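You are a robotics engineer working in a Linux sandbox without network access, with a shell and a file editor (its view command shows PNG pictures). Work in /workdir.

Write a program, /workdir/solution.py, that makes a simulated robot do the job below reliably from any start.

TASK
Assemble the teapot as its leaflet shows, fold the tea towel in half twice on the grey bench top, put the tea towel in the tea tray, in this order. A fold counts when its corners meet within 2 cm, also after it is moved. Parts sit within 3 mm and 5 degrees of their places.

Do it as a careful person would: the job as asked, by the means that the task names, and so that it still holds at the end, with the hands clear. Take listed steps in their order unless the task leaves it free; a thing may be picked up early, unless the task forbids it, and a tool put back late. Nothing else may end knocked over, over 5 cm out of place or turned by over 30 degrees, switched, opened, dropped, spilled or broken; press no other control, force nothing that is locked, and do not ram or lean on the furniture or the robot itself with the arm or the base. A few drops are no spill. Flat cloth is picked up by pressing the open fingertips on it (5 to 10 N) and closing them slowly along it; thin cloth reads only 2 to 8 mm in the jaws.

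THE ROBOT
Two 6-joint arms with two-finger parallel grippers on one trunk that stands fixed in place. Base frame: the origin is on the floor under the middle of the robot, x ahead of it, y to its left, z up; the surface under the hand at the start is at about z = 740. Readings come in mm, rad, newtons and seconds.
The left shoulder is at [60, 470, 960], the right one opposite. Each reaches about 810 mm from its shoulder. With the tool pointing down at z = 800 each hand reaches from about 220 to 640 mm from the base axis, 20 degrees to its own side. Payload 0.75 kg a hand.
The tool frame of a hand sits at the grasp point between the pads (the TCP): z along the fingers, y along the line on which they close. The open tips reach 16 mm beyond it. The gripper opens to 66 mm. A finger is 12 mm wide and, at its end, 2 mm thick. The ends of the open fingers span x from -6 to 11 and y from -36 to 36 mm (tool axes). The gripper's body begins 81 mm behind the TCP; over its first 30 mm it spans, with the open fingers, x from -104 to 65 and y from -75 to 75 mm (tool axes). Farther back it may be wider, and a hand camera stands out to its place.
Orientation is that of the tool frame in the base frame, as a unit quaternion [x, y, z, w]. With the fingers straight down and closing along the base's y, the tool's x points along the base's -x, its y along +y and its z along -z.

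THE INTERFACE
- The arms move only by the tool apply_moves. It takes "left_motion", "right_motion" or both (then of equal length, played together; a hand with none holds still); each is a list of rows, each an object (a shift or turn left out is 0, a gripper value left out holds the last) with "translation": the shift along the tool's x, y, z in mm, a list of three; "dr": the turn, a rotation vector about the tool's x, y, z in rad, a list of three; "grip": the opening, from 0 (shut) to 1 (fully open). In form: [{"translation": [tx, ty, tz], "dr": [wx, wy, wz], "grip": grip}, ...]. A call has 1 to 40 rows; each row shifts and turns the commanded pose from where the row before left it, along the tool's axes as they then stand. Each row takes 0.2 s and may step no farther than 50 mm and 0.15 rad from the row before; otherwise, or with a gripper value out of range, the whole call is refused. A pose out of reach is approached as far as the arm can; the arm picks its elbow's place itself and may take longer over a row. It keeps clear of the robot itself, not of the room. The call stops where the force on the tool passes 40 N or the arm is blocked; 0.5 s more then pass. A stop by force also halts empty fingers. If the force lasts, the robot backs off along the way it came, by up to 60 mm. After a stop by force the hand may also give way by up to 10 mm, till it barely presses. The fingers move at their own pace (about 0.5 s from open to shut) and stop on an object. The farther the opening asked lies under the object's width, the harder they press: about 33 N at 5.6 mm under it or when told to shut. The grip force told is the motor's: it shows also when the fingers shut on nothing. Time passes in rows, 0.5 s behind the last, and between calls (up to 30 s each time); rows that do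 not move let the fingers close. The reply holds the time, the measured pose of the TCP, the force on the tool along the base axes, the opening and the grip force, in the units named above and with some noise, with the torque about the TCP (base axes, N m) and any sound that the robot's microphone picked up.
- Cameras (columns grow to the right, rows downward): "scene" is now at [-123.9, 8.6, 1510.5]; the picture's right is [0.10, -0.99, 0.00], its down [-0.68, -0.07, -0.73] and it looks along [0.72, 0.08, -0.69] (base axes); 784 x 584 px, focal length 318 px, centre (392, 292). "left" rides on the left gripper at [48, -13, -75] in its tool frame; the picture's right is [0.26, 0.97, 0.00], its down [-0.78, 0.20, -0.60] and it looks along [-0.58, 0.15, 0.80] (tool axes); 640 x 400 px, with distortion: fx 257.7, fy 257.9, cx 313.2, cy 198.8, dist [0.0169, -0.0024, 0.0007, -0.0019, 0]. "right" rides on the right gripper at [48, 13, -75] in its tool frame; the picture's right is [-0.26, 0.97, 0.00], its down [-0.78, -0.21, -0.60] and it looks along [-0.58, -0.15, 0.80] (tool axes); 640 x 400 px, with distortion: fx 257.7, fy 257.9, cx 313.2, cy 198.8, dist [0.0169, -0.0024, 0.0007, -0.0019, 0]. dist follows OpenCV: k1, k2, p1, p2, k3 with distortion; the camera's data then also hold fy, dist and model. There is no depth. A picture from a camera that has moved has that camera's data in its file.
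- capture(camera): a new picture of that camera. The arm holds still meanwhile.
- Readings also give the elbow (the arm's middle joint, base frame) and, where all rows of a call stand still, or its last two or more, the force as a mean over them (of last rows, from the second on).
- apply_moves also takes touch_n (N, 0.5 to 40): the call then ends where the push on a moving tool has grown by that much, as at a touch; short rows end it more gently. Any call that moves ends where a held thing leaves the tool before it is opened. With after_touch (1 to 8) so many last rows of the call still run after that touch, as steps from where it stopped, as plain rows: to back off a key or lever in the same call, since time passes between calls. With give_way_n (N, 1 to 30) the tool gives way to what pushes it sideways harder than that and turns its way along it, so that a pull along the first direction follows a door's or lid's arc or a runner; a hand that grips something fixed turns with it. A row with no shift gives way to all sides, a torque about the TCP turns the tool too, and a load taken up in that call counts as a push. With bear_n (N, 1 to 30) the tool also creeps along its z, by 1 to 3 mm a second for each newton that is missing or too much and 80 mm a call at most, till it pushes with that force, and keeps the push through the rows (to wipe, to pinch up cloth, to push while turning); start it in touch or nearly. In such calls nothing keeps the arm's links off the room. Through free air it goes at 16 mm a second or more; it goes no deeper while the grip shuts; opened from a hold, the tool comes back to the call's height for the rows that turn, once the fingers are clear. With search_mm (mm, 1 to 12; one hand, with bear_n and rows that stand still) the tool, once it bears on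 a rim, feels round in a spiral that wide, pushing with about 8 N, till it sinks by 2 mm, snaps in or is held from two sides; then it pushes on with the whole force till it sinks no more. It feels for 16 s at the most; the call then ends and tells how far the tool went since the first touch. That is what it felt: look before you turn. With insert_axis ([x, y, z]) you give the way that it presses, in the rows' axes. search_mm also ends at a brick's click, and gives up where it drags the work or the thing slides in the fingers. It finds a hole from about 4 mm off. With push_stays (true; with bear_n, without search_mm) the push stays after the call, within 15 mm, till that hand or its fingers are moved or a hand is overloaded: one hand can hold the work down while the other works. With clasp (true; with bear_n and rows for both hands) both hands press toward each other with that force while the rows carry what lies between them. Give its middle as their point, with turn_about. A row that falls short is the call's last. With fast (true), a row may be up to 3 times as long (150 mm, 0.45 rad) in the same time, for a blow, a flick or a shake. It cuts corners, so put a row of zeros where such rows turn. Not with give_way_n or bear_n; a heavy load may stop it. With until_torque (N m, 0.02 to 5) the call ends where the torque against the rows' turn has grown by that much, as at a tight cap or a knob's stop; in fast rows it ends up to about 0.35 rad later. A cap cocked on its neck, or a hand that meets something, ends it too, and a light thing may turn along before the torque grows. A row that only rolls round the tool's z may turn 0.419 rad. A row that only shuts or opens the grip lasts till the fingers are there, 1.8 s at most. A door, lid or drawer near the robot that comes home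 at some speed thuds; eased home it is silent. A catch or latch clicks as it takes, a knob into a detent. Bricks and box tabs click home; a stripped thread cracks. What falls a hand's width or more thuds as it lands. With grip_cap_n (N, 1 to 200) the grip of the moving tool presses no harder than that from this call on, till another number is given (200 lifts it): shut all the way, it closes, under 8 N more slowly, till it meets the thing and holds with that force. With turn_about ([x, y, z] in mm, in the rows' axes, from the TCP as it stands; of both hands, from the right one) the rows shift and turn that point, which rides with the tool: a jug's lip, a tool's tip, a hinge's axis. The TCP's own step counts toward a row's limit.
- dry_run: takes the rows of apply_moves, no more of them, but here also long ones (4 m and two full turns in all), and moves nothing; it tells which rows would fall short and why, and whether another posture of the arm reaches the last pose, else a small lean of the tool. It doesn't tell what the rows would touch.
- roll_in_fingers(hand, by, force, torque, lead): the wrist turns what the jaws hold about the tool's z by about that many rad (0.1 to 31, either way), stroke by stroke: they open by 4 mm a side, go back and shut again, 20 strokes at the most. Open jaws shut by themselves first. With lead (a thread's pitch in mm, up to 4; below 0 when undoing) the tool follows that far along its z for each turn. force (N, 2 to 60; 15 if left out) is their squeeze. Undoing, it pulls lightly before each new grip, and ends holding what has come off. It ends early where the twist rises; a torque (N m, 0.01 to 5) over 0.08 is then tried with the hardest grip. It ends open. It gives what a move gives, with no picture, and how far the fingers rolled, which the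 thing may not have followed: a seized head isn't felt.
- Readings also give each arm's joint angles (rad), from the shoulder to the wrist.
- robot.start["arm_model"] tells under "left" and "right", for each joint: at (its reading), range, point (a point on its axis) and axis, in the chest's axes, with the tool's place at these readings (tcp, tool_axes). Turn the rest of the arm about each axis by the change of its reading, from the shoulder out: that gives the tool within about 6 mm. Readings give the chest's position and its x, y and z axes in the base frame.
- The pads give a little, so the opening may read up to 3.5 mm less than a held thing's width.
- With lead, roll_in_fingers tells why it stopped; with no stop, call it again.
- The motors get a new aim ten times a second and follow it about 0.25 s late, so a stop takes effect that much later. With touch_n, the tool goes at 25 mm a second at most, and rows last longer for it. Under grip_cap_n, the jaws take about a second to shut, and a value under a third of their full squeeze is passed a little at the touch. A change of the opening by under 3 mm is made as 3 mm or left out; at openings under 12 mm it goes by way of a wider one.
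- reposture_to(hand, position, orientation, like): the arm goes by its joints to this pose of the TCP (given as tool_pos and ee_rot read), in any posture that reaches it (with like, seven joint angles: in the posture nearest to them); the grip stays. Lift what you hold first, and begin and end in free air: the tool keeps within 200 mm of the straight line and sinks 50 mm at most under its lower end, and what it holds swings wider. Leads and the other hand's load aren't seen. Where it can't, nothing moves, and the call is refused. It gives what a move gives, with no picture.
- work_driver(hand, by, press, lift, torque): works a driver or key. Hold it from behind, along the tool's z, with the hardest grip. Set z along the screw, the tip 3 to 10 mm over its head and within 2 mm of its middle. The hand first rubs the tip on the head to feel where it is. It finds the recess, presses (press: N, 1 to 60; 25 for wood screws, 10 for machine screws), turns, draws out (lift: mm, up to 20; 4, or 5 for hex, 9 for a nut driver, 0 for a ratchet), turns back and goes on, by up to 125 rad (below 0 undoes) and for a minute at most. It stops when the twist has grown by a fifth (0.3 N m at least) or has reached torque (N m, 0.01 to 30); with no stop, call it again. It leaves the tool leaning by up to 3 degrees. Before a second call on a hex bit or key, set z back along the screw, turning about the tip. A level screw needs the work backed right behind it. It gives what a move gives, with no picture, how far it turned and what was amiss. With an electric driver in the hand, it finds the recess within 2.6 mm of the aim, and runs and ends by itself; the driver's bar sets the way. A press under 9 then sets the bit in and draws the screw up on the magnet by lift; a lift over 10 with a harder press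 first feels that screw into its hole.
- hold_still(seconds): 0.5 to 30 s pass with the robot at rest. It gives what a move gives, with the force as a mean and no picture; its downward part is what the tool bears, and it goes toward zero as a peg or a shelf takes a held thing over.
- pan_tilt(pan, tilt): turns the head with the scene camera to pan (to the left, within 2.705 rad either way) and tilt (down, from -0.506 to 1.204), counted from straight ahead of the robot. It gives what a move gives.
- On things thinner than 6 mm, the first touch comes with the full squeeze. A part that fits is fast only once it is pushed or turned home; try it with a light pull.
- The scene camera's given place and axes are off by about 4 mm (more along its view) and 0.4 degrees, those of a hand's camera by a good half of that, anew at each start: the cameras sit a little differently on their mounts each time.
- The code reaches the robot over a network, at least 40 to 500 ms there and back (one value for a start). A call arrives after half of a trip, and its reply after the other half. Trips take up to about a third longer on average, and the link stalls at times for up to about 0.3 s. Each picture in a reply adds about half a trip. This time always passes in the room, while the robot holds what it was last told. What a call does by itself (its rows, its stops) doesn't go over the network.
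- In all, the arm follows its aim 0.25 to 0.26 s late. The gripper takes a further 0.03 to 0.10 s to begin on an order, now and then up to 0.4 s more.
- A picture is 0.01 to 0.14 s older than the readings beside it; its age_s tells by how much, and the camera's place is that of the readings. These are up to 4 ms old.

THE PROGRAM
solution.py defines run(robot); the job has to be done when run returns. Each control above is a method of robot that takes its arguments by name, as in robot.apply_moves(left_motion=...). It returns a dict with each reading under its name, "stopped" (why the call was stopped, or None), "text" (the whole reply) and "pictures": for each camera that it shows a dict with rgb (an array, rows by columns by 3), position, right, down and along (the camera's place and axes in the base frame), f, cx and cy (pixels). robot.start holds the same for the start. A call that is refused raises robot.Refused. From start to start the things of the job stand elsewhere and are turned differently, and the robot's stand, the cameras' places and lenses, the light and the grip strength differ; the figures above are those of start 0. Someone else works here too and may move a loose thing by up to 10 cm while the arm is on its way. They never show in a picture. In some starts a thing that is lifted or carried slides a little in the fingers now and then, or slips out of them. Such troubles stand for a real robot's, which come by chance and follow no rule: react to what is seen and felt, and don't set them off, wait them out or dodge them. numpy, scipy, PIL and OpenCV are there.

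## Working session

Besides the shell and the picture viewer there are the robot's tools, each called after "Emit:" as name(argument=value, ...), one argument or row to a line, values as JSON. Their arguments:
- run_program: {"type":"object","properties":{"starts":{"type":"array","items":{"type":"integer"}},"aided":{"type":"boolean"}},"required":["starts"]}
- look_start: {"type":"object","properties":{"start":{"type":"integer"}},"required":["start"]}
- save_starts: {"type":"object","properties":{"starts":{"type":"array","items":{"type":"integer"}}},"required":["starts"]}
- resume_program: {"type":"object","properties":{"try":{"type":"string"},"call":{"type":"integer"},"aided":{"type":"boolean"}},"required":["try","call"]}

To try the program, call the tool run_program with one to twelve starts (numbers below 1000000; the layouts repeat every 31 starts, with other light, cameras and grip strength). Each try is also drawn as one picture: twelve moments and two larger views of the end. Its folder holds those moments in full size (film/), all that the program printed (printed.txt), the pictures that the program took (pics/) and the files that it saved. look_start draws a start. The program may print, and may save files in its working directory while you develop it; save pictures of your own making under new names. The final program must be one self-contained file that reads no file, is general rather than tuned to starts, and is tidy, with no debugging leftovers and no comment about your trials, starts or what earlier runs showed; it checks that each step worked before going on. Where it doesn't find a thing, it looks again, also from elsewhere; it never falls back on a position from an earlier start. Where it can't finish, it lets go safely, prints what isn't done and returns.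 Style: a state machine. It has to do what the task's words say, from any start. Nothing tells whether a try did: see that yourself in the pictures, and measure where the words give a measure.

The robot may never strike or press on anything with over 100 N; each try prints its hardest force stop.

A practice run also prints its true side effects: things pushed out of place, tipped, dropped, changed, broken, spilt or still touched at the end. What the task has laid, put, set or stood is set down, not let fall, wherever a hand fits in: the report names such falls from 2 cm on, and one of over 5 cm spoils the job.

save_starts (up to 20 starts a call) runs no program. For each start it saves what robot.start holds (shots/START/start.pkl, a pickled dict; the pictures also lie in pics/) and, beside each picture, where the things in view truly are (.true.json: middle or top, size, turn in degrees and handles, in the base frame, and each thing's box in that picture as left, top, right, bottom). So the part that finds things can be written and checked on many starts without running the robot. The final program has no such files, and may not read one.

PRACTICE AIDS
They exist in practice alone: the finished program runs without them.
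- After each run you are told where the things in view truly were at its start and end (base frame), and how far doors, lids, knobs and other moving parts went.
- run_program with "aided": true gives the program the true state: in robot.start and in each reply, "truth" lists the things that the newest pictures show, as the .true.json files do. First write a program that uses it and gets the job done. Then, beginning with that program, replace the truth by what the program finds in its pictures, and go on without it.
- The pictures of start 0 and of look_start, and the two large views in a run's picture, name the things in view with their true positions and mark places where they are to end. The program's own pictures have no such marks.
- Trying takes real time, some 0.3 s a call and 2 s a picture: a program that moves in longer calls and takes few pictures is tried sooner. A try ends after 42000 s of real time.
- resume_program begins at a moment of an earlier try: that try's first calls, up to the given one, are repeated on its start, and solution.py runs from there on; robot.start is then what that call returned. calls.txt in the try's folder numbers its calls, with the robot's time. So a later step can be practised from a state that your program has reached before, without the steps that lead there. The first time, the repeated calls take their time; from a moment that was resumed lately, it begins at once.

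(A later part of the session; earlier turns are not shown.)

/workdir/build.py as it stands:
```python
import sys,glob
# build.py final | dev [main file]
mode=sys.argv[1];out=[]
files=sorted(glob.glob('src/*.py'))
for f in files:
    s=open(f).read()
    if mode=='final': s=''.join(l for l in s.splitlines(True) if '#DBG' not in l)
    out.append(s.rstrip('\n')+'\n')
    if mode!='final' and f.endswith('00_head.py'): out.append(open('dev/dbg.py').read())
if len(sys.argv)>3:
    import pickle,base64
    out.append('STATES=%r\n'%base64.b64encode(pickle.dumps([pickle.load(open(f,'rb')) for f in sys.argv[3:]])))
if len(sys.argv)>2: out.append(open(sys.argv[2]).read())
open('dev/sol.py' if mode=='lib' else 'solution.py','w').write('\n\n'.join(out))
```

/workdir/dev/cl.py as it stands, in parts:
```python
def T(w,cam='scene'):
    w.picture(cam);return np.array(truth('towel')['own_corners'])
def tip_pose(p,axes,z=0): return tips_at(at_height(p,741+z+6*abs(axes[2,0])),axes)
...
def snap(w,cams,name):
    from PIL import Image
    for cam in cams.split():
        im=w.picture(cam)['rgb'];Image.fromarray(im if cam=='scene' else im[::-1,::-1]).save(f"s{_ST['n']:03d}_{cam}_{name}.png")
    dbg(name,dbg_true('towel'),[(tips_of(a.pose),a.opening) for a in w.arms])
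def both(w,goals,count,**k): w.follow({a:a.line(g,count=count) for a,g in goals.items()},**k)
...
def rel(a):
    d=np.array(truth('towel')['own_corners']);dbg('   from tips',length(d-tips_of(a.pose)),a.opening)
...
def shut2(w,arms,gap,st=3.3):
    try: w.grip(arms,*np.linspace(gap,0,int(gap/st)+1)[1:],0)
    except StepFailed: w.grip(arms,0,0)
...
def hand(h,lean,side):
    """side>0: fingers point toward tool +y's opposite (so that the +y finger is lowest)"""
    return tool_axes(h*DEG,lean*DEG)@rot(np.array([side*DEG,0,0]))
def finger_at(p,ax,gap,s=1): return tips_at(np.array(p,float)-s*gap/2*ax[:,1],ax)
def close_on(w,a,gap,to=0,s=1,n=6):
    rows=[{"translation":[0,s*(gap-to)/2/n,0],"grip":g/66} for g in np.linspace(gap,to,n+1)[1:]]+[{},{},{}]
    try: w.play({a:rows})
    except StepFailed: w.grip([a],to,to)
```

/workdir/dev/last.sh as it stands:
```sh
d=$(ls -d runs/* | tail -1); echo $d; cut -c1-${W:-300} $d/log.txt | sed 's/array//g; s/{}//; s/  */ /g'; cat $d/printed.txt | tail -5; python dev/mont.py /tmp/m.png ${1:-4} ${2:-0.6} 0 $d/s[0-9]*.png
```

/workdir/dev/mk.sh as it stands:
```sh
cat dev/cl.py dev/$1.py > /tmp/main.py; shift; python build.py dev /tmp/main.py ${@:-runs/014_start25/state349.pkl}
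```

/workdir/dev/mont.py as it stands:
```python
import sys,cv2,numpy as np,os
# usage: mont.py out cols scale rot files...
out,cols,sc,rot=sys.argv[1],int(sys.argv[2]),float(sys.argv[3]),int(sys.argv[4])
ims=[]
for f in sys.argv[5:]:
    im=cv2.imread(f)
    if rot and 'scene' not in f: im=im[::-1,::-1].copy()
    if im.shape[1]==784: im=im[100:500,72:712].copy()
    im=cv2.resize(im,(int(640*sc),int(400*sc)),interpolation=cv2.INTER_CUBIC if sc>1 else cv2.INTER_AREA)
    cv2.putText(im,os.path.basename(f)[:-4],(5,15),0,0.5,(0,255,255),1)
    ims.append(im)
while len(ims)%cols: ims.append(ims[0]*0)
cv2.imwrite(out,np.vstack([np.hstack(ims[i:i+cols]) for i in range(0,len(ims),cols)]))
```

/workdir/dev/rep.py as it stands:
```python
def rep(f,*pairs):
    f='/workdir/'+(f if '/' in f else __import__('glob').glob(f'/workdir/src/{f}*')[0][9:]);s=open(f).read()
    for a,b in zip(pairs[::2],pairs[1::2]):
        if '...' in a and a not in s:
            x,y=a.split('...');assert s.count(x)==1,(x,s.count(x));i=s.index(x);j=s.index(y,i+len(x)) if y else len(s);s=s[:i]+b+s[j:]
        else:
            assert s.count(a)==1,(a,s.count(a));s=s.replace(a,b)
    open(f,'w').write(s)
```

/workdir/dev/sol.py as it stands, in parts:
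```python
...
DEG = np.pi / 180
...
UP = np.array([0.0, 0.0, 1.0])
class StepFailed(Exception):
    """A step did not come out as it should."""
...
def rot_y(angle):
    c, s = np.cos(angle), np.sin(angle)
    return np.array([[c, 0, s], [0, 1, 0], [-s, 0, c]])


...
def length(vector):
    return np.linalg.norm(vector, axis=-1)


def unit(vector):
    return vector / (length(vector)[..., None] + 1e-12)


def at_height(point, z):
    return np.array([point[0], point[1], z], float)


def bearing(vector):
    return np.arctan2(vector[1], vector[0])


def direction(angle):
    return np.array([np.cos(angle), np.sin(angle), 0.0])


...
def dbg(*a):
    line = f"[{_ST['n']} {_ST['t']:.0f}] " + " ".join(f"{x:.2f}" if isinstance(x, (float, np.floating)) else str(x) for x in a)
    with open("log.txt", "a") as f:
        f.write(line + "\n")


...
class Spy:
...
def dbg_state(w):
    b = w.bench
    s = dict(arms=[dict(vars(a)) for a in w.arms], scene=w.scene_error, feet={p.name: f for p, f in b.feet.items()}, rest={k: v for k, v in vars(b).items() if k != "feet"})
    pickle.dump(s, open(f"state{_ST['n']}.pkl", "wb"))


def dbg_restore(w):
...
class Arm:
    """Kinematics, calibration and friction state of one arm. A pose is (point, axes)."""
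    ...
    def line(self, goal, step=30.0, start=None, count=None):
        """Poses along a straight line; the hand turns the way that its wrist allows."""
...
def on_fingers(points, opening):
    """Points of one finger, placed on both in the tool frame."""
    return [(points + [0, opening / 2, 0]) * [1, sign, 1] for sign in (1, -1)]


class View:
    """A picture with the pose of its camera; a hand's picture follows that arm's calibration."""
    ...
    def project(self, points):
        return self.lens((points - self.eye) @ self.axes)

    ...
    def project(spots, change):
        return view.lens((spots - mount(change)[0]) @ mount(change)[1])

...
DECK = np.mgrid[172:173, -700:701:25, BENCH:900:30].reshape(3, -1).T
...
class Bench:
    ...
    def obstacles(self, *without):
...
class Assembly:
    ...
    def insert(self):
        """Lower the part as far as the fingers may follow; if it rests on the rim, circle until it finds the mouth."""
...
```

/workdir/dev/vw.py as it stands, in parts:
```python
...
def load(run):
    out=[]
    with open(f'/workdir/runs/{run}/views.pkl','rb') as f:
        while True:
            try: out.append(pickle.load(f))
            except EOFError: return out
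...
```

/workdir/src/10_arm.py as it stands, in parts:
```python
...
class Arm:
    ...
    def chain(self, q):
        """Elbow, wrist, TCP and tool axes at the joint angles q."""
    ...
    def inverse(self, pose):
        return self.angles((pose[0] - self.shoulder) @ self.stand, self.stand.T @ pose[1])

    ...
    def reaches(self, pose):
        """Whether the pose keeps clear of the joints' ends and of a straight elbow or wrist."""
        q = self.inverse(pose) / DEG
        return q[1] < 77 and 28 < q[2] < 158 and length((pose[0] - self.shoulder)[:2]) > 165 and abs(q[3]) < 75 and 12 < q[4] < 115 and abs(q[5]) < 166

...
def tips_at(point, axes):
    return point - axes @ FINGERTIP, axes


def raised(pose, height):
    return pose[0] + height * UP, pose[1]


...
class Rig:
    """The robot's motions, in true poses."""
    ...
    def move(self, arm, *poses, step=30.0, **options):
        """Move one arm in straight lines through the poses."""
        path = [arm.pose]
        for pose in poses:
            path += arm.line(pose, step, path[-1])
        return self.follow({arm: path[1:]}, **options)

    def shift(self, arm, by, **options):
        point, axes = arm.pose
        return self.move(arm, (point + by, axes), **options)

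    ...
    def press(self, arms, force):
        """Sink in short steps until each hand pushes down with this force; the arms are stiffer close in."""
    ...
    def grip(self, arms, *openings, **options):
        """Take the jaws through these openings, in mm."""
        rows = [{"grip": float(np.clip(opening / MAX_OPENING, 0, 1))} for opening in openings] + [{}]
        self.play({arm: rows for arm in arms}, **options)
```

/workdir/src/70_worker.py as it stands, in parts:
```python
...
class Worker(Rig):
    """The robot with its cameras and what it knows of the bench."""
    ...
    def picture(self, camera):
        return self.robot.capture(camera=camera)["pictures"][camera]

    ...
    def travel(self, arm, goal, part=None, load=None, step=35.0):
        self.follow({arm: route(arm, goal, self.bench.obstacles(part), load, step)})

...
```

View /tmp/m.png

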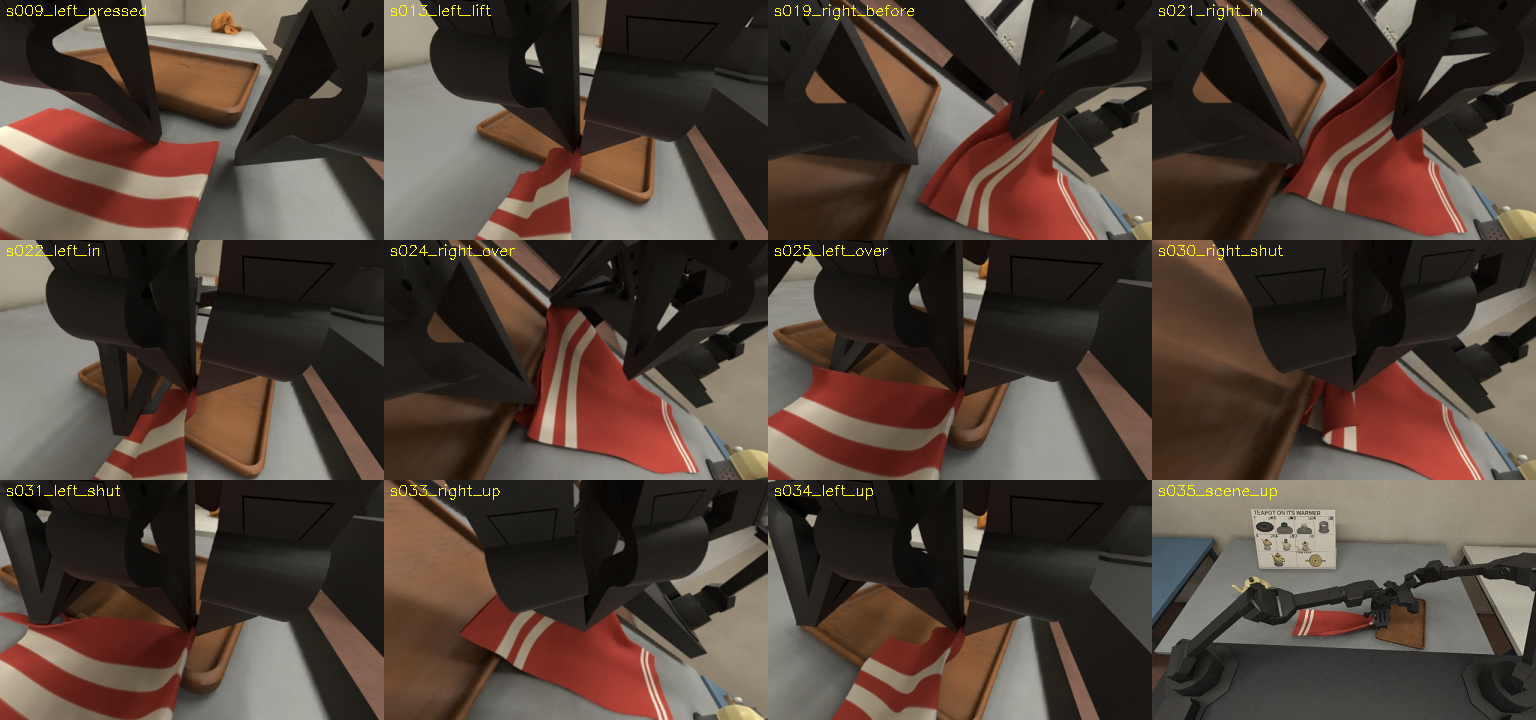

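```bash
cd /workdir && cat > dev/m7.py <<'EOF'
def run(robot):
    w=Worker(Spy(robot));dbg_restore(w);L,R=w.arms
    p=tip_pose([335,150],hand(0,0,0),1);w.grip([L],66);w.travel(L,raised(p,35));w.move(L,raised(p,1),step=5);w.press([L],4)
    p=tip_pose([335,150],hand(0,0,0),0);w.move(L,(p[0]+[-55,30,0],p[1]),(p[0]+[-55,125,0],p[1]),step=8);w.shift(L,50*UP)
    c=T(w);k=(c[0]+c[1])/2;dbg_state(w)
    ax=hand(-90,10,0);p=tip_pose(k+[-134+4,17,0],ax,1)
    w.grip([L],40,grip_cap_n=200);w.travel(L,raised(p,35));w.move(L,raised(p,1),step=5);w.press([L],6);snap(w,'left','pressed')
    shut2(w,[L],40);snap(w,'left','pinched');w.move(L,tip_pose(k+[-85,17,0],ax,75),step=8);snap(w,'left','lift');c=T(w);k=(c[0]+c[1])/2
    sc=hand(195,0,40);h=direction(105*DEG)
    at=lambda back,z,g=66:finger_at(at_height(k+[-35,0,0]+(22-back)*h,743+z),sc,g)
    w.grip([R],66,grip_cap_n=200);w.travel(R,at(50,60));w.move(R,at(38,10),step=8);snap(w,'right','before')
    w.move(R,at(30,1),at(0,0),step=4);snap(w,'right','in');dbg(R.force)
    w.move(L,tip_pose(k+[-130,17,0],ax,20),step=8);snap(w,'right left','over')
    close_on(w,R,66,n=8);snap(w,'right left','shut');rel(R)
    both(w,{a:raised(a.pose,60) for a in w.arms},6);snap(w,'right left scene','up');rel(R);dbg_state(w)
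EOF
sh dev/mk.sh m7 runs/029_start25/state32.pkl
```

```text
(no output)
```

Emit:
resume_program(
  try="029_start25",
  call=379,
  aided=true,
)

```text
start 25: the program crashed; ended at 758 s after 26 calls; force stops 0; side effects: none; picture: runs/036_start25/film.png
truly, at the start (base frame, mm): teapot warmer base middle [428.0, 413.0, 746.0], turned -87.0 degrees; candle dish middle [589.0, -254.0, 746.0], turned -119.0 degrees; tealight middle [590.0, -155.0, 748.0], turned 68.0 degrees; warmer ring middle [579.0, 463.0, 762.0], turned 78.0 degrees; enamel teapot middle [278.0, 435.0, 786.0], turned -85.0 degrees; tea strainer middle [454.0, 564.0, 773.0], turned -144.0 degrees; teapot lid middle [713.0, -420.0, 756.0], turned 56.0 degrees; tea towel middle [439.0, 104.0, 741.0], its own corners [[289.0, -99.0, 741.0], [570.0, -104.0, 741.0], [582.0, 299.0, 741.0], [301.0, 303.0, 743.0]], 100% lying open; grey bench top top [550.0, 100.0, 740.0], turned -90.0 degrees; tray top [373.0, -267.0, 746.0], turned -100.0 degrees; teapot leaflet middle [766.0, 300.0, 873.0], turned -88.0 degrees
truly, at the end (base frame, mm): teapot warmer base middle [428.0, 413.0, 746.0], turned -87.0 degrees; warmer ring middle [427.0, 413.0, 768.0], turned 71.0 degrees; enamel teapot middle [428.0, 414.0, 831.0], turned -90.0 degrees; teapot lid middle [429.0, 414.0, 897.0], turned 152.0 degrees; tea towel middle [289.0, 203.0, 743.0], its own corners [[347.0, -6.0, 741.0], [356.0, 0.0, 743.0], [355.0, 403.0, 742.0], [354.0, 396.0, 741.0]], 54% lying open; grey bench top top [550.0, 100.0, 740.0], turned -90.0 degrees; tray top [373.0, -267.0, 746.0], turned -100.0 degrees; tea tray middle [373.0, -267.0, 749.0], turned -100.0 degrees
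Traceback (most recent call last):
  File "solution.py", line 1405, in run
    w.grip([L],40,grip_cap_n=200);w.travel(L,raised(p,35));w.move(L,raised(p,1),step=5);w.press([L],6);snap(w,'left','pressed')
                                                                                        ~~~~~~~^^^^^^^
  File "solution.py", line 351, in press
    raise StepFailed("the fingers found nothing to press on")
<run_path>.StepFailed: the fingers found nothing to press on
```

```bash
cd /workdir && W=240 sh dev/last.sh 4 0.6 2>&1 | sed 's/ d03.*d13 [0-9]*//' | head -50; ls runs/036_start25/*.pkl
```

```text
runs/036_start25
[12 741] TEXT ["left hand out of reach, approached as far as the arm can: row 2 (row 2: the arm would meet the robot's body; short by 6.0 mm and 0.0 rad)"]
    w.grip([L],40,grip_cap_n=200);w.travel(L,raised(p,35));w.move(L,raised(p,1),step=5);w.press([L],6);snap(w,'left','pressed')
                                                                                        ~~~~~~~^^^^^^^
  File "solution.py", line 351, in press
    raise StepFailed("the fingers found nothing to press on")
<run_path>.StepFailed: the fingers found nothing to press on
[ WARN:0@0.010] global loadsave.cpp:275 findDecoder imread_('runs/036_start25/s[0-9]*.png'): can't open/read file: check file path/integrity
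Traceback (most recent call last):
  File "/workdir/dev/mont.py", line 8, in <module>
    if im.shape[1]==784: im=im[100:500,72:712].copy()
       ^^^^^^^^
AttributeError: 'NoneType' object has no attribute 'shape'
runs/036_start25/state9.pkl
```

View /tmp/m.png

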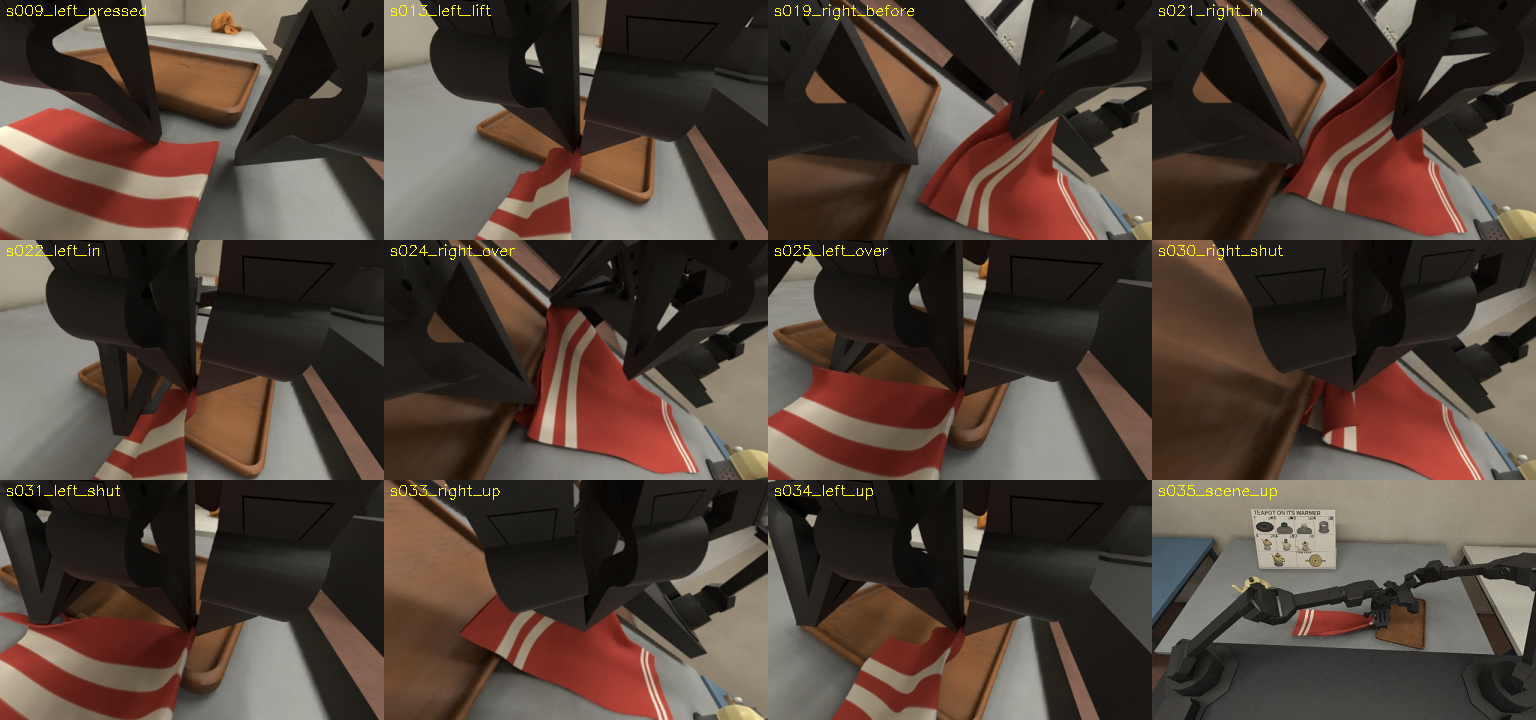

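```bash
cd /workdir && sed -i 's#; python dev/mont.py#; rm -f /tmp/m.png; python 2>/dev/null dev/mont.py#; s#s/{}//;#s/{}//; s/ d03.*d13 [0-9]*//;#' dev/last.sh && cat > dev/m7.py <<'EOF'
def run(robot):
    w=Worker(Spy(robot));dbg_restore(w);L,R=w.arms
    p=tip_pose([335,100],hand(0,0,0),1);w.grip([L],66);w.travel(L,raised(p,35));w.move(L,raised(p,1),step=5);w.press([L],6)
    w.move(L,tip_pose([300,120],hand(12,0,0),0),tip_pose([290,210],hand(12,0,0),0),step=8);w.shift(L,50*UP)
    c=T(w);k=(c[0]+c[1])/2;dbg_state(w);e=unit(at_height(c[2]+c[3]-c[0]-c[1],0));d=np.cross(e,UP);A=bearing(d)/DEG
    ax=hand(A-90,10,0);p=tip_pose(k-130*d+17*e,ax,1)
    w.grip([L],40,grip_cap_n=200);w.travel(L,raised(p,35));w.move(L,raised(p,1),step=5);w.press([L],6);snap(w,'left','pressed')
    shut2(w,[L],40);snap(w,'left','pinched');w.move(L,tip_pose(k-85*d+17*e,ax,75),step=8);snap(w,'left','lift');c=T(w);k=(c[0]+c[1])/2
    sc=hand(A+195,0,40);h=direction((A+105)*DEG)
    at=lambda back,z,g=66:finger_at(at_height(k-35*d+(22-back)*h,743+z),sc,g)
    w.grip([R],66,grip_cap_n=200);w.travel(R,at(50,60));w.move(R,at(38,10),step=8);snap(w,'right','before')
    w.move(R,at(30,1),at(0,0),step=4);snap(w,'right','in');dbg(R.force,R.joints/DEG)
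    w.move(L,tip_pose(k-130*d+17*e,ax,20),step=8);snap(w,'right left','over')
    close_on(w,R,66,n=8);snap(w,'right left','shut');rel(R)
    both(w,{a:raised(a.pose,60) for a in w.arms},6);snap(w,'right left scene','up');rel(R);dbg_state(w)
EOF
sh dev/mk.sh m7 runs/029_start25/state32.pkl
```

```text
(no output)
```

Emit:
resume_program(
  try="029_start25",
  call=379,
  aided=true,
)

```text
start 25: the program crashed; ended at 775 s after 26 calls; force stops 0; side effects: tt towel is still touched; picture: runs/037_start25/film.png
truly, at the start (base frame, mm): teapot warmer base middle [428.0, 413.0, 746.0], turned -87.0 degrees; candle dish middle [589.0, -254.0, 746.0], turned -119.0 degrees; tealight middle [590.0, -155.0, 748.0], turned 68.0 degrees; warmer ring middle [579.0, 463.0, 762.0], turned 78.0 degrees; enamel teapot middle [278.0, 435.0, 786.0], turned -85.0 degrees; tea strainer middle [454.0, 564.0, 773.0], turned -144.0 degrees; teapot lid middle [713.0, -420.0, 756.0], turned 56.0 degrees; tea towel middle [439.0, 104.0, 741.0], its own corners [[289.0, -99.0, 741.0], [570.0, -104.0, 741.0], [582.0, 299.0, 741.0], [301.0, 303.0, 743.0]], 100% lying open; grey bench top top [550.0, 100.0, 740.0], turned -90.0 degrees; tray top [373.0, -267.0, 746.0], turned -100.0 degrees; teapot leaflet middle [766.0, 300.0, 873.0], turned -88.0 degrees
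truly, at the end (base frame, mm): teapot warmer base middle [428.0, 413.0, 746.0], turned -87.0 degrees; warmer ring middle [427.0, 413.0, 768.0], turned 71.0 degrees; enamel teapot middle [428.0, 414.0, 831.0], turned -90.0 degrees; tea towel middle [302.0, 185.0, 747.0], its own corners [[393.0, -14.0, 741.0], [391.0, -8.0, 748.0], [328.0, 388.0, 742.0], [327.0, 382.0, 741.0]], 46% lying open; tray top [373.0, -267.0, 746.0], turned -100.0 degrees; tea tray middle [373.0, -267.0, 749.0], turned -100.0 degrees
Traceback (most recent call last):
  File "solution.py", line 1409, in run
    w.grip([R],66,grip_cap_n=200);w.travel(R,at(50,60));w.move(R,at(38,10),step=8);snap(w,'right','before')
                                                        ~~~~~~^^^^^^^^^^^^^^^^^^^^
  File "solution.py", line 330, in move
    return self.follow({arm: path[1:]}, **options)
           ~~~~~~~~~~~^^^^^^^^^^^^^^^^^^^^^^^^^^^^
  File "solution.py", line 320, in follow
    if self.play({arm: rows[arm][batch] for arm in rows},
       ~~~~~~~~~^^^^^^^^^^^^^^^^^^^^^^^^^^^^^^^^^^^^^^^^^
  File "solution.py", line 300, in play
    raise StepFailed(stopped)
<run_path>.StepFailed: stopped in row 10 (right hand): the arm was blocked (hand on the other arm); the commanded pose is now the measured one
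```

```bash
cd /workdir && W=240 sh dev/last.sh 4 0.6 2>&1 | head -50; ls runs/037_start25/*.pkl
```

```text
runs/037_start25
[17 747] pressed TRUE [[396, -4, 741], [403, 4, 743], [328, 398, 742], [327, 392, 741]] top 758.0 open 0.53 d01 11 d23 6 [(([268.9, -6.8, 742.4]), 39.9), (([ 230.8, -658.2, 1044.4]), 65.5)]
[19 756] pinched TRUE [[382, -13, 741], [385, -8, 743], [333, 390, 742], [332, 383, 741]] top 758.0 open 0.52 d01 6 d23 7 [(([267. , -9.1, 742.6]), 1.8), (([ 230.8, -658.2, 1044.4]), 65.5)]
[21 760] lift TRUE [[394, -14, 741], [396, -9, 743], [328, 388, 742], [327, 382, 741]] top 824.0 open 0.46 d01 6 d23 6 [(([312.8, 3.6, 809.7]), 1.8), (([ 230.8, -658.2, 1044.4]), 65.5)]
[26 774] TEXT ['stops so far: 1', 'stopped in row 10 (right hand): the arm was blocked (hand on the other arm); the commanded pose is now the measured one']
                 {arm: aims[arm][batch][-1] for arm in rows}, **options):
                 ^^^^^^^^^^^^^^^^^^^^^^^^^^^^^^^^^^^^^^^^^^^^^^^^^^^^^^^
  File "solution.py", line 300, in play
    raise StepFailed(stopped)
<run_path>.StepFailed: stopped in row 10 (right hand): the arm was blocked (hand on the other arm); the commanded pose is now the measured one
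runs/037_start25/state10.pkl
```

View /tmp/m.png

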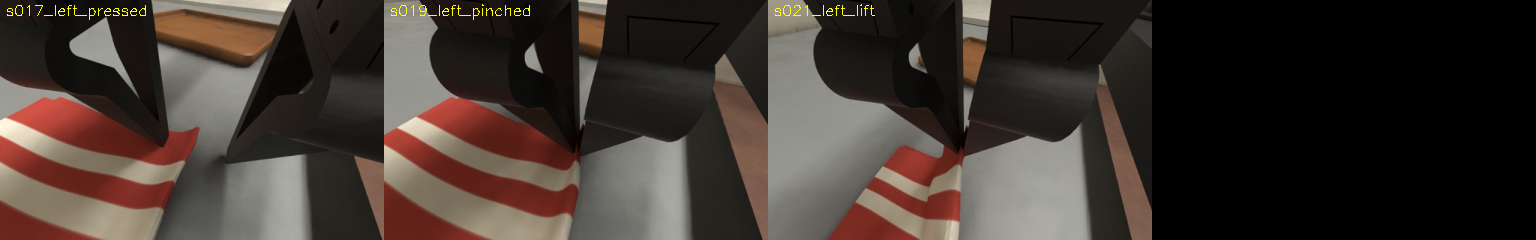

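```bash
cd /workdir && cat > dev/h1.py <<'EOF'
def run(robot):
    w=Worker(Spy(robot));dbg_restore(w);L,R=w.arms
    w.move(R,(np.array([380,-200,1000.]),hand(90,45,0)));out=[]
    for h,g in ((-90,66),(0,66),(-175,0),(70,0)):
        w.grip([L],g);w.move(L,(np.array([380,70,950.]),hand(h,0,0)));v=View(w.picture('right'),R);out.append((w.picture('right'),v.eye,v.axes,L.pose,L.opening,L.chain(L.joints+L.offset)[:2]))
    pickle.dump(out,open('hand.pkl','wb'))
EOF
sh dev/mk.sh h1 runs/029_start25/state32.pkl
```

```text
(no output)
```

Emit:
resume_program(
  try="029_start25",
  call=379,
)

```text
start 25: the program ran to its end; ended at 751 s after 17 calls; force stops 0; side effects: none; picture: runs/038_start25/film.png
truly, at the start (base frame, mm): teapot warmer base middle [428.0, 413.0, 746.0], turned -87.0 degrees; candle dish middle [589.0, -254.0, 746.0], turned -119.0 degrees; tealight middle [590.0, -155.0, 748.0], turned 68.0 degrees; warmer ring middle [579.0, 463.0, 762.0], turned 78.0 degrees; enamel teapot middle [278.0, 435.0, 786.0], turned -85.0 degrees; tea strainer middle [454.0, 564.0, 773.0], turned -144.0 degrees; teapot lid middle [713.0, -420.0, 756.0], turned 56.0 degrees; tea towel middle [439.0, 104.0, 741.0], its own corners [[289.0, -99.0, 741.0], [570.0, -104.0, 741.0], [582.0, 299.0, 741.0], [301.0, 303.0, 743.0]], 100% lying open; grey bench top top [550.0, 100.0, 740.0], turned -90.0 degrees; tray top [373.0, -267.0, 746.0], turned -100.0 degrees; teapot leaflet middle [766.0, 300.0, 873.0], turned -88.0 degrees
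truly, at the end (base frame, mm): teapot warmer base middle [428.0, 413.0, 746.0], turned -87.0 degrees; warmer ring middle [427.0, 413.0, 768.0], turned 71.0 degrees; enamel teapot middle [428.0, 414.0, 831.0], turned -90.0 degrees; tea strainer middle [428.0, 414.0, 855.0], turned 149.0 degrees; teapot lid middle [429.0, 414.0, 897.0], turned 152.0 degrees; tea towel middle [345.0, 82.0, 742.0], its own corners [[402.0, -128.0, 741.0], [410.0, -122.0, 743.0], [414.0, 281.0, 742.0], [412.0, 274.0, 741.0]], 53% lying open; grey bench top top [550.0, 100.0, 740.0], turned -90.0 degrees; tray top [373.0, -267.0, 746.0], turned -100.0 degrees; tea tray middle [373.0, -267.0, 749.0], turned -100.0 degrees
```

```bash
cd /workdir && python build.py lib && cat > dev/hand_t.py <<'EOF'
import sys,pickle,itertools;sys.path.insert(0,'dev')
from sol import *
def boxes(o):
    h=o/2;b=[]
    for x0,x1,y,z0,z1 in [(-7,12,9,0,16),(-14,17,18,-20,0),(-23,22,35,-45,-20),(-30,22,50,-81,-45)]:
        b+=[(x0,x1,h,min(h+y,75),z0,z1),(x0,x1,-min(h+y,75),-h,z0,z1)]
    return b+[(-32,32,-75,75,-111,-81),(-104,-32,-25,25,-135,-70),(-35,35,-45,45,-230,-111)]
ims=[]
for pic,eye,axes,pose,o,ch in pickle.load(open('runs/038_start25/hand.pkl','rb')):
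    v=View(pic);v.eye,v.axes=eye,axes;im=cv2.resize(np.clip(v.rgb[...,::-1]**0.6*10,0,255).astype(np.uint8),None,fx=2,fy=2,interpolation=cv2.INTER_CUBIC)
    for b in boxes(o):
        P=np.array(list(itertools.product(b[:2],b[2:4],b[4:])),float);q=(v.project(pose[0]+P@pose[1].T)*2).astype(int)
        for i in range(8):
            for k in (1,2,4):
                if not i&k: cv2.line(im,tuple(q[i].tolist()),tuple(q[i|k].tolist()),(0,255,0),1)
    x,y=(v.project(pose[0]-100*pose[1][:,2])*2).astype(int);im=np.pad(im,((400,400),(400,400),(0,0)))
    ims.append(im[y+100:y+700,x+180:x+620][::-1,::-1])
cv2.imwrite('/tmp/m.png',np.hstack(ims))
EOF
python dev/hand_t.py
```

```text
(no output)
```

View /tmp/m.png

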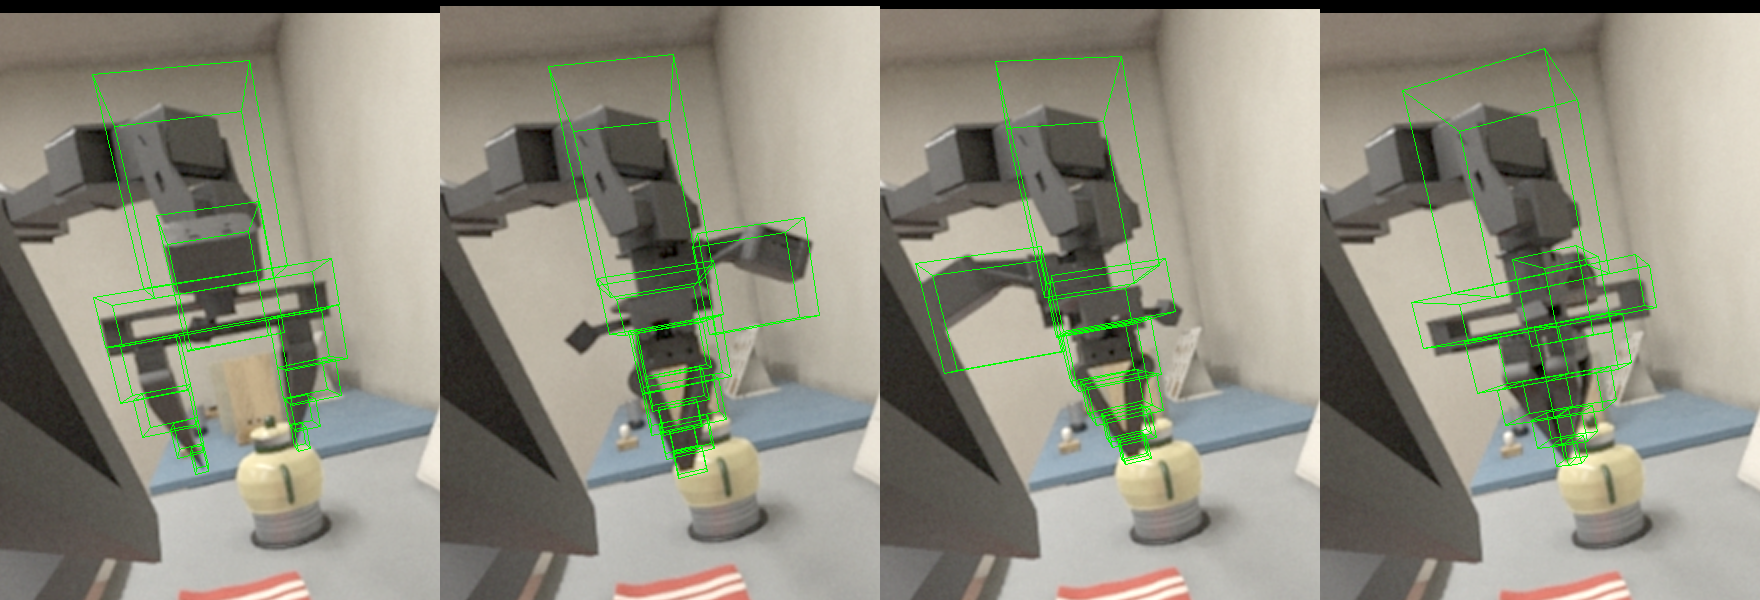

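```bash
cd /workdir && python - <<'EOF'
import sys;sys.path.insert(0,'dev')
from rep import rep
rep('50','''# Boxes round the hand...FOREARM_RADIUS = 45''','''# Boxes round the hand, each from its lowest to its highest corner; for a finger, y counts outward from its pad.
FINGER_BOXES = np.array([[(-7, 0, 0), (12, 9, 16)], [(-14, 0, -20), (17, 18, 0)], [(-23, 0, -45), (22, 35, -20)],
                         [(-30, 0, -81), (22, 40, -45)]])
BODY_BOXES = np.array([[(-27, -75, -105), (24, 75, -81)], [(-104, -26, -135), (-30, 26, -95)],
                       [(24, -28, -95), (65, 28, -70)], [(-38, -38, -225), (38, 38, -105)]])
FOREARM_RADIUS = 45''',
'''def room(arm, pose, opening, obstacles):...    elbow, wrist =''','''def hand_boxes(opening):
    return np.sort(np.concatenate([*on_fingers(FINGER_BOXES, opening), BODY_BOXES]), axis=1)


def hand_points(pose, opening):
    """Points all over the hand."""
    shares = np.mgrid[0:1:5j, 0:1:7j, 0:1:4j].reshape(3, -1).T
    return pose[0] + np.concatenate([low + (high - low) * shares for low, high in hand_boxes(opening)]) @ pose[1].T


def room(arm, pose, opening, obstacles):
    """The least distance from the hand and forearm to the obstacles."""
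    points = (obstacles - pose[0]) @ pose[1]
    gaps = [length(points - np.clip(points, low, high)).min() for low, high in hand_boxes(opening)]
    elbow, wrist =''')
EOF
cat >> dev/cl.py <<'EOF'
_follow=Rig.follow
def follow(self,paths,*a,**k):
    L,R=self.arms;n=len(next(iter(paths.values())));P={x:paths.get(x,[x.pose]*n) for x in self.arms}
    g=[min(room(L,l,L.opening,hand_points(r,R.opening)),room(R,r,R.opening,hand_points(l,L.opening))) for l,r in zip(P[L],P[R]) if length(l[0]-r[0])<330]
    ob=self.bench.obstacles();ob=ob[ob[:,2]>765];o=min(room(x,p,x.opening,ob) for x in paths for p in paths[x])
    bad=[(x.side,i,x.inverse(p)/DEG) for x in paths for i,p in enumerate(paths[x]) if not x.reaches(p)]
    if g and min(g)<15 or o<10 or bad: dbg('   close',min(g+[99]),'obst',o,bad[-1:])
    if g and min(g)<2: raise StepFailed('hands collide')
    return _follow(self,paths,*a,**k)
Rig.follow=follow
EOF
cat > dev/m8.py <<'EOF'
def run(robot):
    w=Worker(Spy(robot));dbg_restore(w);L,R=w.arms
    c=T(w);k=(c[0]+c[1])/2;e=unit(at_height(c[2]+c[3]-c[0]-c[1],0));d=np.cross(e,UP);A=bearing(d)/DEG
    ax=hand(A-90,35,0);w.move(L,tips_at(at_height(k-88*d+30*e,810),ax),step=8);c=T(w);k=(c[0]+c[1])/2
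    sc=hand(A+195,0,40);h=direction((A+105)*DEG);G=50
    at=lambda back,z:finger_at(at_height(k-35*d+(24-back)*h,743+z),sc,G)
    w.grip([R],G,grip_cap_n=200);w.travel(R,at(90,50));w.move(R,at(42,10),step=8);snap(w,'right','before')
    w.move(R,at(32,1),at(0,0),step=4);snap(w,'right','in');dbg(R.force,R.joints/DEG)
    w.move(L,tips_at(at_height(k-122*d+17*e,765),hand(A-90,25,0)),step=8);snap(w,'right left','over')
    close_on(w,R,G,n=8);snap(w,'right left','shut');rel(R)
    both(w,{a:raised(a.pose,60) for a in w.arms},6);snap(w,'right left scene','up');rel(R);dbg_state(w)
EOF
sh dev/mk.sh m8 runs/029_start25/state32.pkl
```

```text
(no output)
```

Emit:
resume_program(
  try="037_start25",
  call=400,
  aided=true,
)

```text
start 25: the program crashed; ended at 760 s after 0 calls; force stops 0; side effects: tt towel is still touched; picture: runs/039_start25/film.png
truly, at the start (base frame, mm): teapot warmer base middle [428.0, 413.0, 746.0], turned -87.0 degrees; candle dish middle [589.0, -254.0, 746.0], turned -119.0 degrees; tealight middle [590.0, -155.0, 748.0], turned 68.0 degrees; warmer ring middle [579.0, 463.0, 762.0], turned 78.0 degrees; enamel teapot middle [278.0, 435.0, 786.0], turned -85.0 degrees; tea strainer middle [454.0, 564.0, 773.0], turned -144.0 degrees; teapot lid middle [713.0, -420.0, 756.0], turned 56.0 degrees; tea towel middle [439.0, 104.0, 741.0], its own corners [[289.0, -99.0, 741.0], [570.0, -104.0, 741.0], [582.0, 299.0, 741.0], [301.0, 303.0, 743.0]], 100% lying open; grey bench top top [550.0, 100.0, 740.0], turned -90.0 degrees; tray top [373.0, -267.0, 746.0], turned -100.0 degrees; teapot leaflet middle [766.0, 300.0, 873.0], turned -88.0 degrees
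truly, at the end (base frame, mm): teapot warmer base middle [428.0, 413.0, 746.0], turned -87.0 degrees; warmer ring middle [427.0, 413.0, 768.0], turned 71.0 degrees; enamel teapot middle [428.0, 414.0, 831.0], turned -90.0 degrees; tea towel middle [302.0, 182.0, 751.0], its own corners [[394.0, -14.0, 741.0], [396.0, -9.0, 743.0], [328.0, 388.0, 742.0], [327.0, 382.0, 741.0]], 46% lying open; tray top [373.0, -267.0, 746.0], turned -100.0 degrees; tea tray middle [373.0, -267.0, 749.0], turned -100.0 degrees
Traceback (most recent call last):
  File "solution.py", line 781
    FOREARM_RADIUS = 45FOREARM_RADIUS = 45
                      ^
SyntaxError: invalid decimal literal
```

```bash
cd /workdir && W=240 sh dev/last.sh 3 0.7 2>&1 | head -50; ls runs/039_start25/*.pkl
```

```text
runs/039_start25
cut: runs/039_start25/log.txt: No such file or directory
  File "<frozen runpy>", line 266, in _get_code_from_file
  File "solution.py", line 781
    FOREARM_RADIUS = 45FOREARM_RADIUS = 45
                      ^
SyntaxError: invalid decimal literalls: cannot access 'runs/039_start25/*.pkl': No such file or directory
```

View /tmp/m.png

```text
The path /tmp/m.png does not exist. Please provide a valid path.
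```

```bash
cd /workdir && sed -i 's/FOREARM_RADIUS = 45FOREARM_RADIUS = 45/FOREARM_RADIUS = 45/; s/    elbow, wrist =    elbow, wrist =/    elbow, wrist =/' src/50_bench.py && grep -n "elbow, wrist =" src/50_bench.py && echo 'python solution.py' >> dev/mk.sh && sh dev/mk.sh m8 runs/029_start25/state32.pkl
```

```text
130:    elbow, wrist = arm.chain(arm.inverse(pose))[:2]
```

Emit:
resume_program(
  try="037_start25",
  call=400,
  aided=true,
)

```text
start 25: the program crashed; ended at 778 s after 8 calls; force stops 0; side effects: tt towel is still touched; picture: runs/040_start25/film.png
truly, at the start (base frame, mm): teapot warmer base middle [428.0, 413.0, 746.0], turned -87.0 degrees; candle dish middle [589.0, -254.0, 746.0], turned -119.0 degrees; tealight middle [590.0, -155.0, 748.0], turned 68.0 degrees; warmer ring middle [579.0, 463.0, 762.0], turned 78.0 degrees; enamel teapot middle [278.0, 435.0, 786.0], turned -85.0 degrees; tea strainer middle [454.0, 564.0, 773.0], turned -144.0 degrees; teapot lid middle [713.0, -420.0, 756.0], turned 56.0 degrees; tea towel middle [439.0, 104.0, 741.0], its own corners [[289.0, -99.0, 741.0], [570.0, -104.0, 741.0], [582.0, 299.0, 741.0], [301.0, 303.0, 743.0]], 100% lying open; grey bench top top [550.0, 100.0, 740.0], turned -90.0 degrees; tray top [373.0, -267.0, 746.0], turned -100.0 degrees; teapot leaflet middle [766.0, 300.0, 873.0], turned -88.0 degrees
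truly, at the end (base frame, mm): teapot warmer base middle [428.0, 413.0, 746.0], turned -87.0 degrees; warmer ring middle [427.0, 413.0, 768.0], turned 71.0 degrees; enamel teapot middle [428.0, 414.0, 831.0], turned -90.0 degrees; tea towel middle [301.0, 170.0, 753.0], its own corners [[394.0, -28.0, 749.0], [397.0, -21.0, 748.0], [328.0, 375.0, 742.0], [327.0, 369.0, 741.0]], 48% lying open; grey bench top top [550.0, 100.0, 740.0], turned -90.0 degrees; tray top [373.0, -267.0, 746.0], turned -100.0 degrees; tea tray middle [373.0, -267.0, 749.0], turned -100.0 degrees
Traceback (most recent call last):
  File "solution.py", line 1427, in run
    w.move(R,at(32,1),at(0,0),step=4);snap(w,'right','in');dbg(R.force,R.joints/DEG)
    ~~~~~~^^^^^^^^^^^^^^^^^^^^^^^^^^^
  File "solution.py", line 330, in move
    return self.follow({arm: path[1:]}, **options)
           ~~~~~~~~~~~^^^^^^^^^^^^^^^^^^^^^^^^^^^^
  File "solution.py", line 1417, in follow
    if g and min(g)<2: raise StepFailed('hands collide')
                       ^^^^^^^^^^^^^^^^^^^^^^^^^^^^^^^^^
<run_path>.StepFailed: hands collide
```

```bash
cd /workdir && W=240 sh dev/last.sh 3 0.7 2>&1 | head -50; ls runs/040_start25/*.pkl
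```

```text
runs/040_start25
[8 778] before TRUE [[394, -28, 749], [397, -21, 748], [328, 375, 742], [327, 369, 741]] top 846.0 open 0.48 d01 8 d23 6 [(([307.1, -0.1, 828.7]), 1.8), (([362.1, -29.3, 769.7]), 49.7)]
[8 778] close 0.00 obst 95.58 []
           ~~~~~~~~~~~^^^^^^^^^^^^^^^^^^^^^^^^^^^^
  File "solution.py", line 1417, in follow
    if g and min(g)<2: raise StepFailed('hands collide')
                       ^^^^^^^^^^^^^^^^^^^^^^^^^^^^^^^^^
<run_path>.StepFailed: hands collidels: cannot access 'runs/040_start25/*.pkl': No such file or directory
```

View /tmp/m.png

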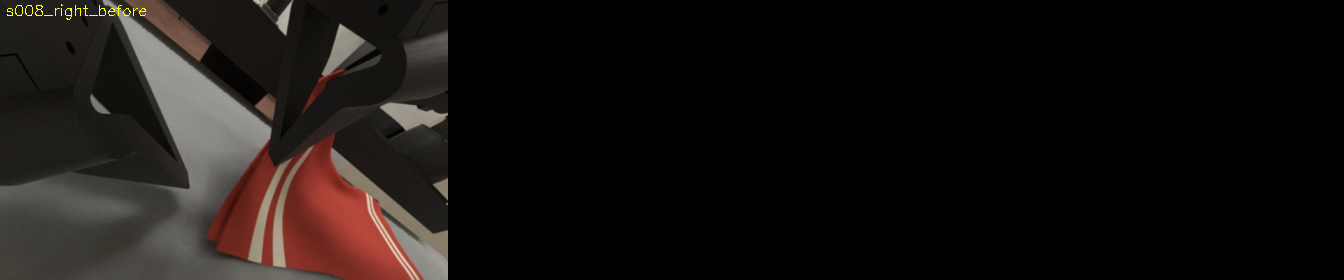

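```bash
cd /workdir && python build.py lib dev/cl.py && cat > dev/clr_t.py <<'EOF'
import sys;sys.path.insert(0,'dev')
from sol import *
L,R=Arm('left'),Arm('right');k=np.array([395,-15,741.]);A=10;d=direction(A*DEG);e=direction((A+90)*DEG)
def gap(l,r,ol,orr): return min(room(L,l,ol,hand_points(r,orr)),room(R,r,orr,hand_points(l,ol)))
for dd,z in ((88,69),(100,55)):
 for lean,side in ((10,0),(35,0),(10,15),(35,15),(20,25)):
  l=tips_at(k-dd*d+22*e+z*UP,hand(A-90,lean,-side))
  print(dd,z,lean,side,'deck',int(room(L,l,2,DECK)),[[int(gap(l,finger_at(k-32*d+22*direction((A+90+ph)*DEG)+2*UP,hand(A+ph+(180 if s>0 else 0),ln*-s,40*s),G,s),2,G)) for G in (50,34)] for s in (1,-1) for ph,ln in ((15,0),(35,0),(15,20))])
EOF
python dev/clr_t.py
```

```text
88 69 10 0 deck 54 [[0, 0], [0, 0], [0, 0], [0, 0], [0, 0], [0, 0]]
88 69 35 0 deck 45 [[0, 0], [0, 0], [0, 0], [0, 0], [0, 0], [0, 0]]
88 69 10 15 deck 27 [[0, 0], [0, 0], [0, 0], [1, 5], [0, 1], [0, 0]]
88 69 35 15 deck 20 [[0, 0], [0, 0], [0, 0], [0, 11], [0, 3], [0, 0]]
88 69 20 25 deck 12 [[0, 4], [0, 0], [0, 0], [8, 14], [0, 3], [0, 0]]
100 55 10 0 deck 41 [[0, 0], [0, 0], [0, 0], [0, 0], [0, 0], [0, 0]]
100 55 35 0 deck 33 [[0, 0], [0, 0], [0, 0], [0, 3], [0, 0], [0, 0]]
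100 55 10 15 deck 13 [[0, 0], [0, 0], [0, 0], [7, 14], [0, 5], [0, 0]]
100 55 35 15 deck 10 [[0, 3], [0, 3], [0, 0], [8, 14], [0, 9], [0, 0]]
100 55 20 25 deck 1 [[6, 9], [0, 6], [0, 0], [17, 23], [6, 12], [0, 2]]
```

```bash
cd /workdir && cat > dev/clr_t.py <<'EOF'
import sys;sys.path.insert(0,'dev')
from sol import *
L,R=Arm('left'),Arm('right');k=np.array([430,-15,741.]);A=20;d=direction(A*DEG);e=direction((A+90)*DEG)
def gap(l,r,ol,orr): return min(room(L,l,ol,hand_points(r,orr)),room(R,r,orr,hand_points(l,ol)))
for dd,z in ((95,69),):
 for h,lean,side in ((0,0,0),(0,20,0),(0,20,20),(0,35,20),(-45,20,0),(-45,40,0),(-45,20,-20),(-45,35,-20),(-180,-20,0),(-180,-20,-20),(-90,30,-35)):
  l=tips_at(k-dd*d+15*e+z*UP,hand(A+h,lean,side))
  print(h,lean,side,'deck',int(room(L,l,2,DECK)),L.reaches(l),[[int(gap(l,finger_at(k-30*d+20*direction((A+90+ph)*DEG)+2*UP,hand(A+ph+(180 if s>0 else 0),ln*s,40*s),G,s),2,G)) for G in (50,34)] for s in (1,-1) for ph,ln in ((0,0),(15,0),(0,20))])
EOF
python dev/clr_t.py
```

```text
0 0 0 deck 96 True [[0, 0], [0, 0], [0, 0], [0, 0], [0, 0], [9, 9]]
0 20 0 deck 64 True [[0, 0], [6, 12], [0, 0], [0, 0], [0, 5], [25, 25]]
0 20 20 deck 58 True [[5, 11], [5, 13], [9, 15], [0, 3], [13, 17], [30, 30]]
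0 35 20 deck 34 True [[5, 11], [14, 17], [20, 22], [2, 3], [14, 19], [37, 37]]
-45 20 0 deck 65 True [[0, 1], [0, 3], [14, 16], [2, 4], [2, 11], [24, 26]]
-45 40 0 deck 38 True [[7, 10], [3, 8], [37, 39], [10, 11], [12, 22], [39, 41]]
-45 20 -20 deck 56 True [[0, 0], [0, 8], [14, 16], [2, 4], [9, 15], [22, 26]]
-45 35 -20 deck 30 True [[0, 0], [11, 13], [31, 31], [9, 9], [18, 20], [40, 40]]
-180 -20 0 deck 20 True [[0, 0], [8, 14], [5, 5], [0, 0], [0, 5], [31, 31]]
-180 -20 -20 deck 6 True [[5, 11], [12, 17], [16, 18], [1, 4], [14, 19], [35, 35]]
-90 30 -35 deck 13 True [[19, 22], [12, 17], [35, 38], [7, 11], [21, 26], [35, 37]]
```

```bash
cd /workdir && cat > dev/m8.py <<'EOF'
def run(robot):
    w=Worker(Spy(robot));dbg_restore(w);L,R=w.arms
    c=T(w);k=(c[0]+c[1])/2;e=unit(at_height(c[2]+c[3]-c[0]-c[1],0));d=np.cross(e,UP);A=bearing(d)/DEG
    w.shift(L,8*UP,step=4);w.move(L,tips_at(at_height(k-92*d+14*e,812),hand(A-90,15,-30)),step=8);c=T(w);k=(c[0]+c[1])/2
    sc=hand(A+180,0,40)@rot_y(20*DEG);h=unit(at_height(sc[:,2],0));G=44;dbg(h*100)
    at=lambda back,z:finger_at(at_height(k-35*d+20*e-back*h,744.5+z),sc,G)
    w.grip([R],G,grip_cap_n=200);w.travel(R,at(90,50));w.move(R,at(42,10),step=8);snap(w,'right','before')
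    w.move(R,at(32,1),at(0,0),step=4);snap(w,'right','in');dbg(R.force,R.joints/DEG)
    w.move(L,tips_at(at_height(k-120*d+14*e,775),hand(A-90,15,-15)),step=8);snap(w,'right left','over')
    close_on(w,R,G,n=8);snap(w,'right left','shut');rel(R)
    both(w,{a:raised(a.pose,60) for a in w.arms},6);snap(w,'right left scene','up');rel(R);dbg_state(w)
EOF
sh dev/mk.sh m8 runs/029_start25/state32.pkl; python -c "
import sys;sys.path.insert(0,'dev')
from sol import *
print(hand(180,0,40)@rot_y(20*DEG)*100,hand(180,20,40)*100)"
```

```text
[[ 94.   -0.   34.2]
 [-22.  -76.6  60.4]
 [ 26.2 -64.3 -72. ]] [[ 94.  -22.  -26.2]
 [ -0.  -76.6  64.3]
 [-34.2 -60.4 -72. ]]
```

```bash
cd /workdir && sed -i 's/sc=hand(A+180,0,40)@rot_y(20\*DEG);h=unit(at_height(sc\[:,2\],0));G=44;dbg(h\*100)/sc=hand(A+180,20,40);h=e;G=44/' dev/m8.py && sh dev/mk.sh m8 runs/029_start25/state32.pkl
```

```text
(no output)
```

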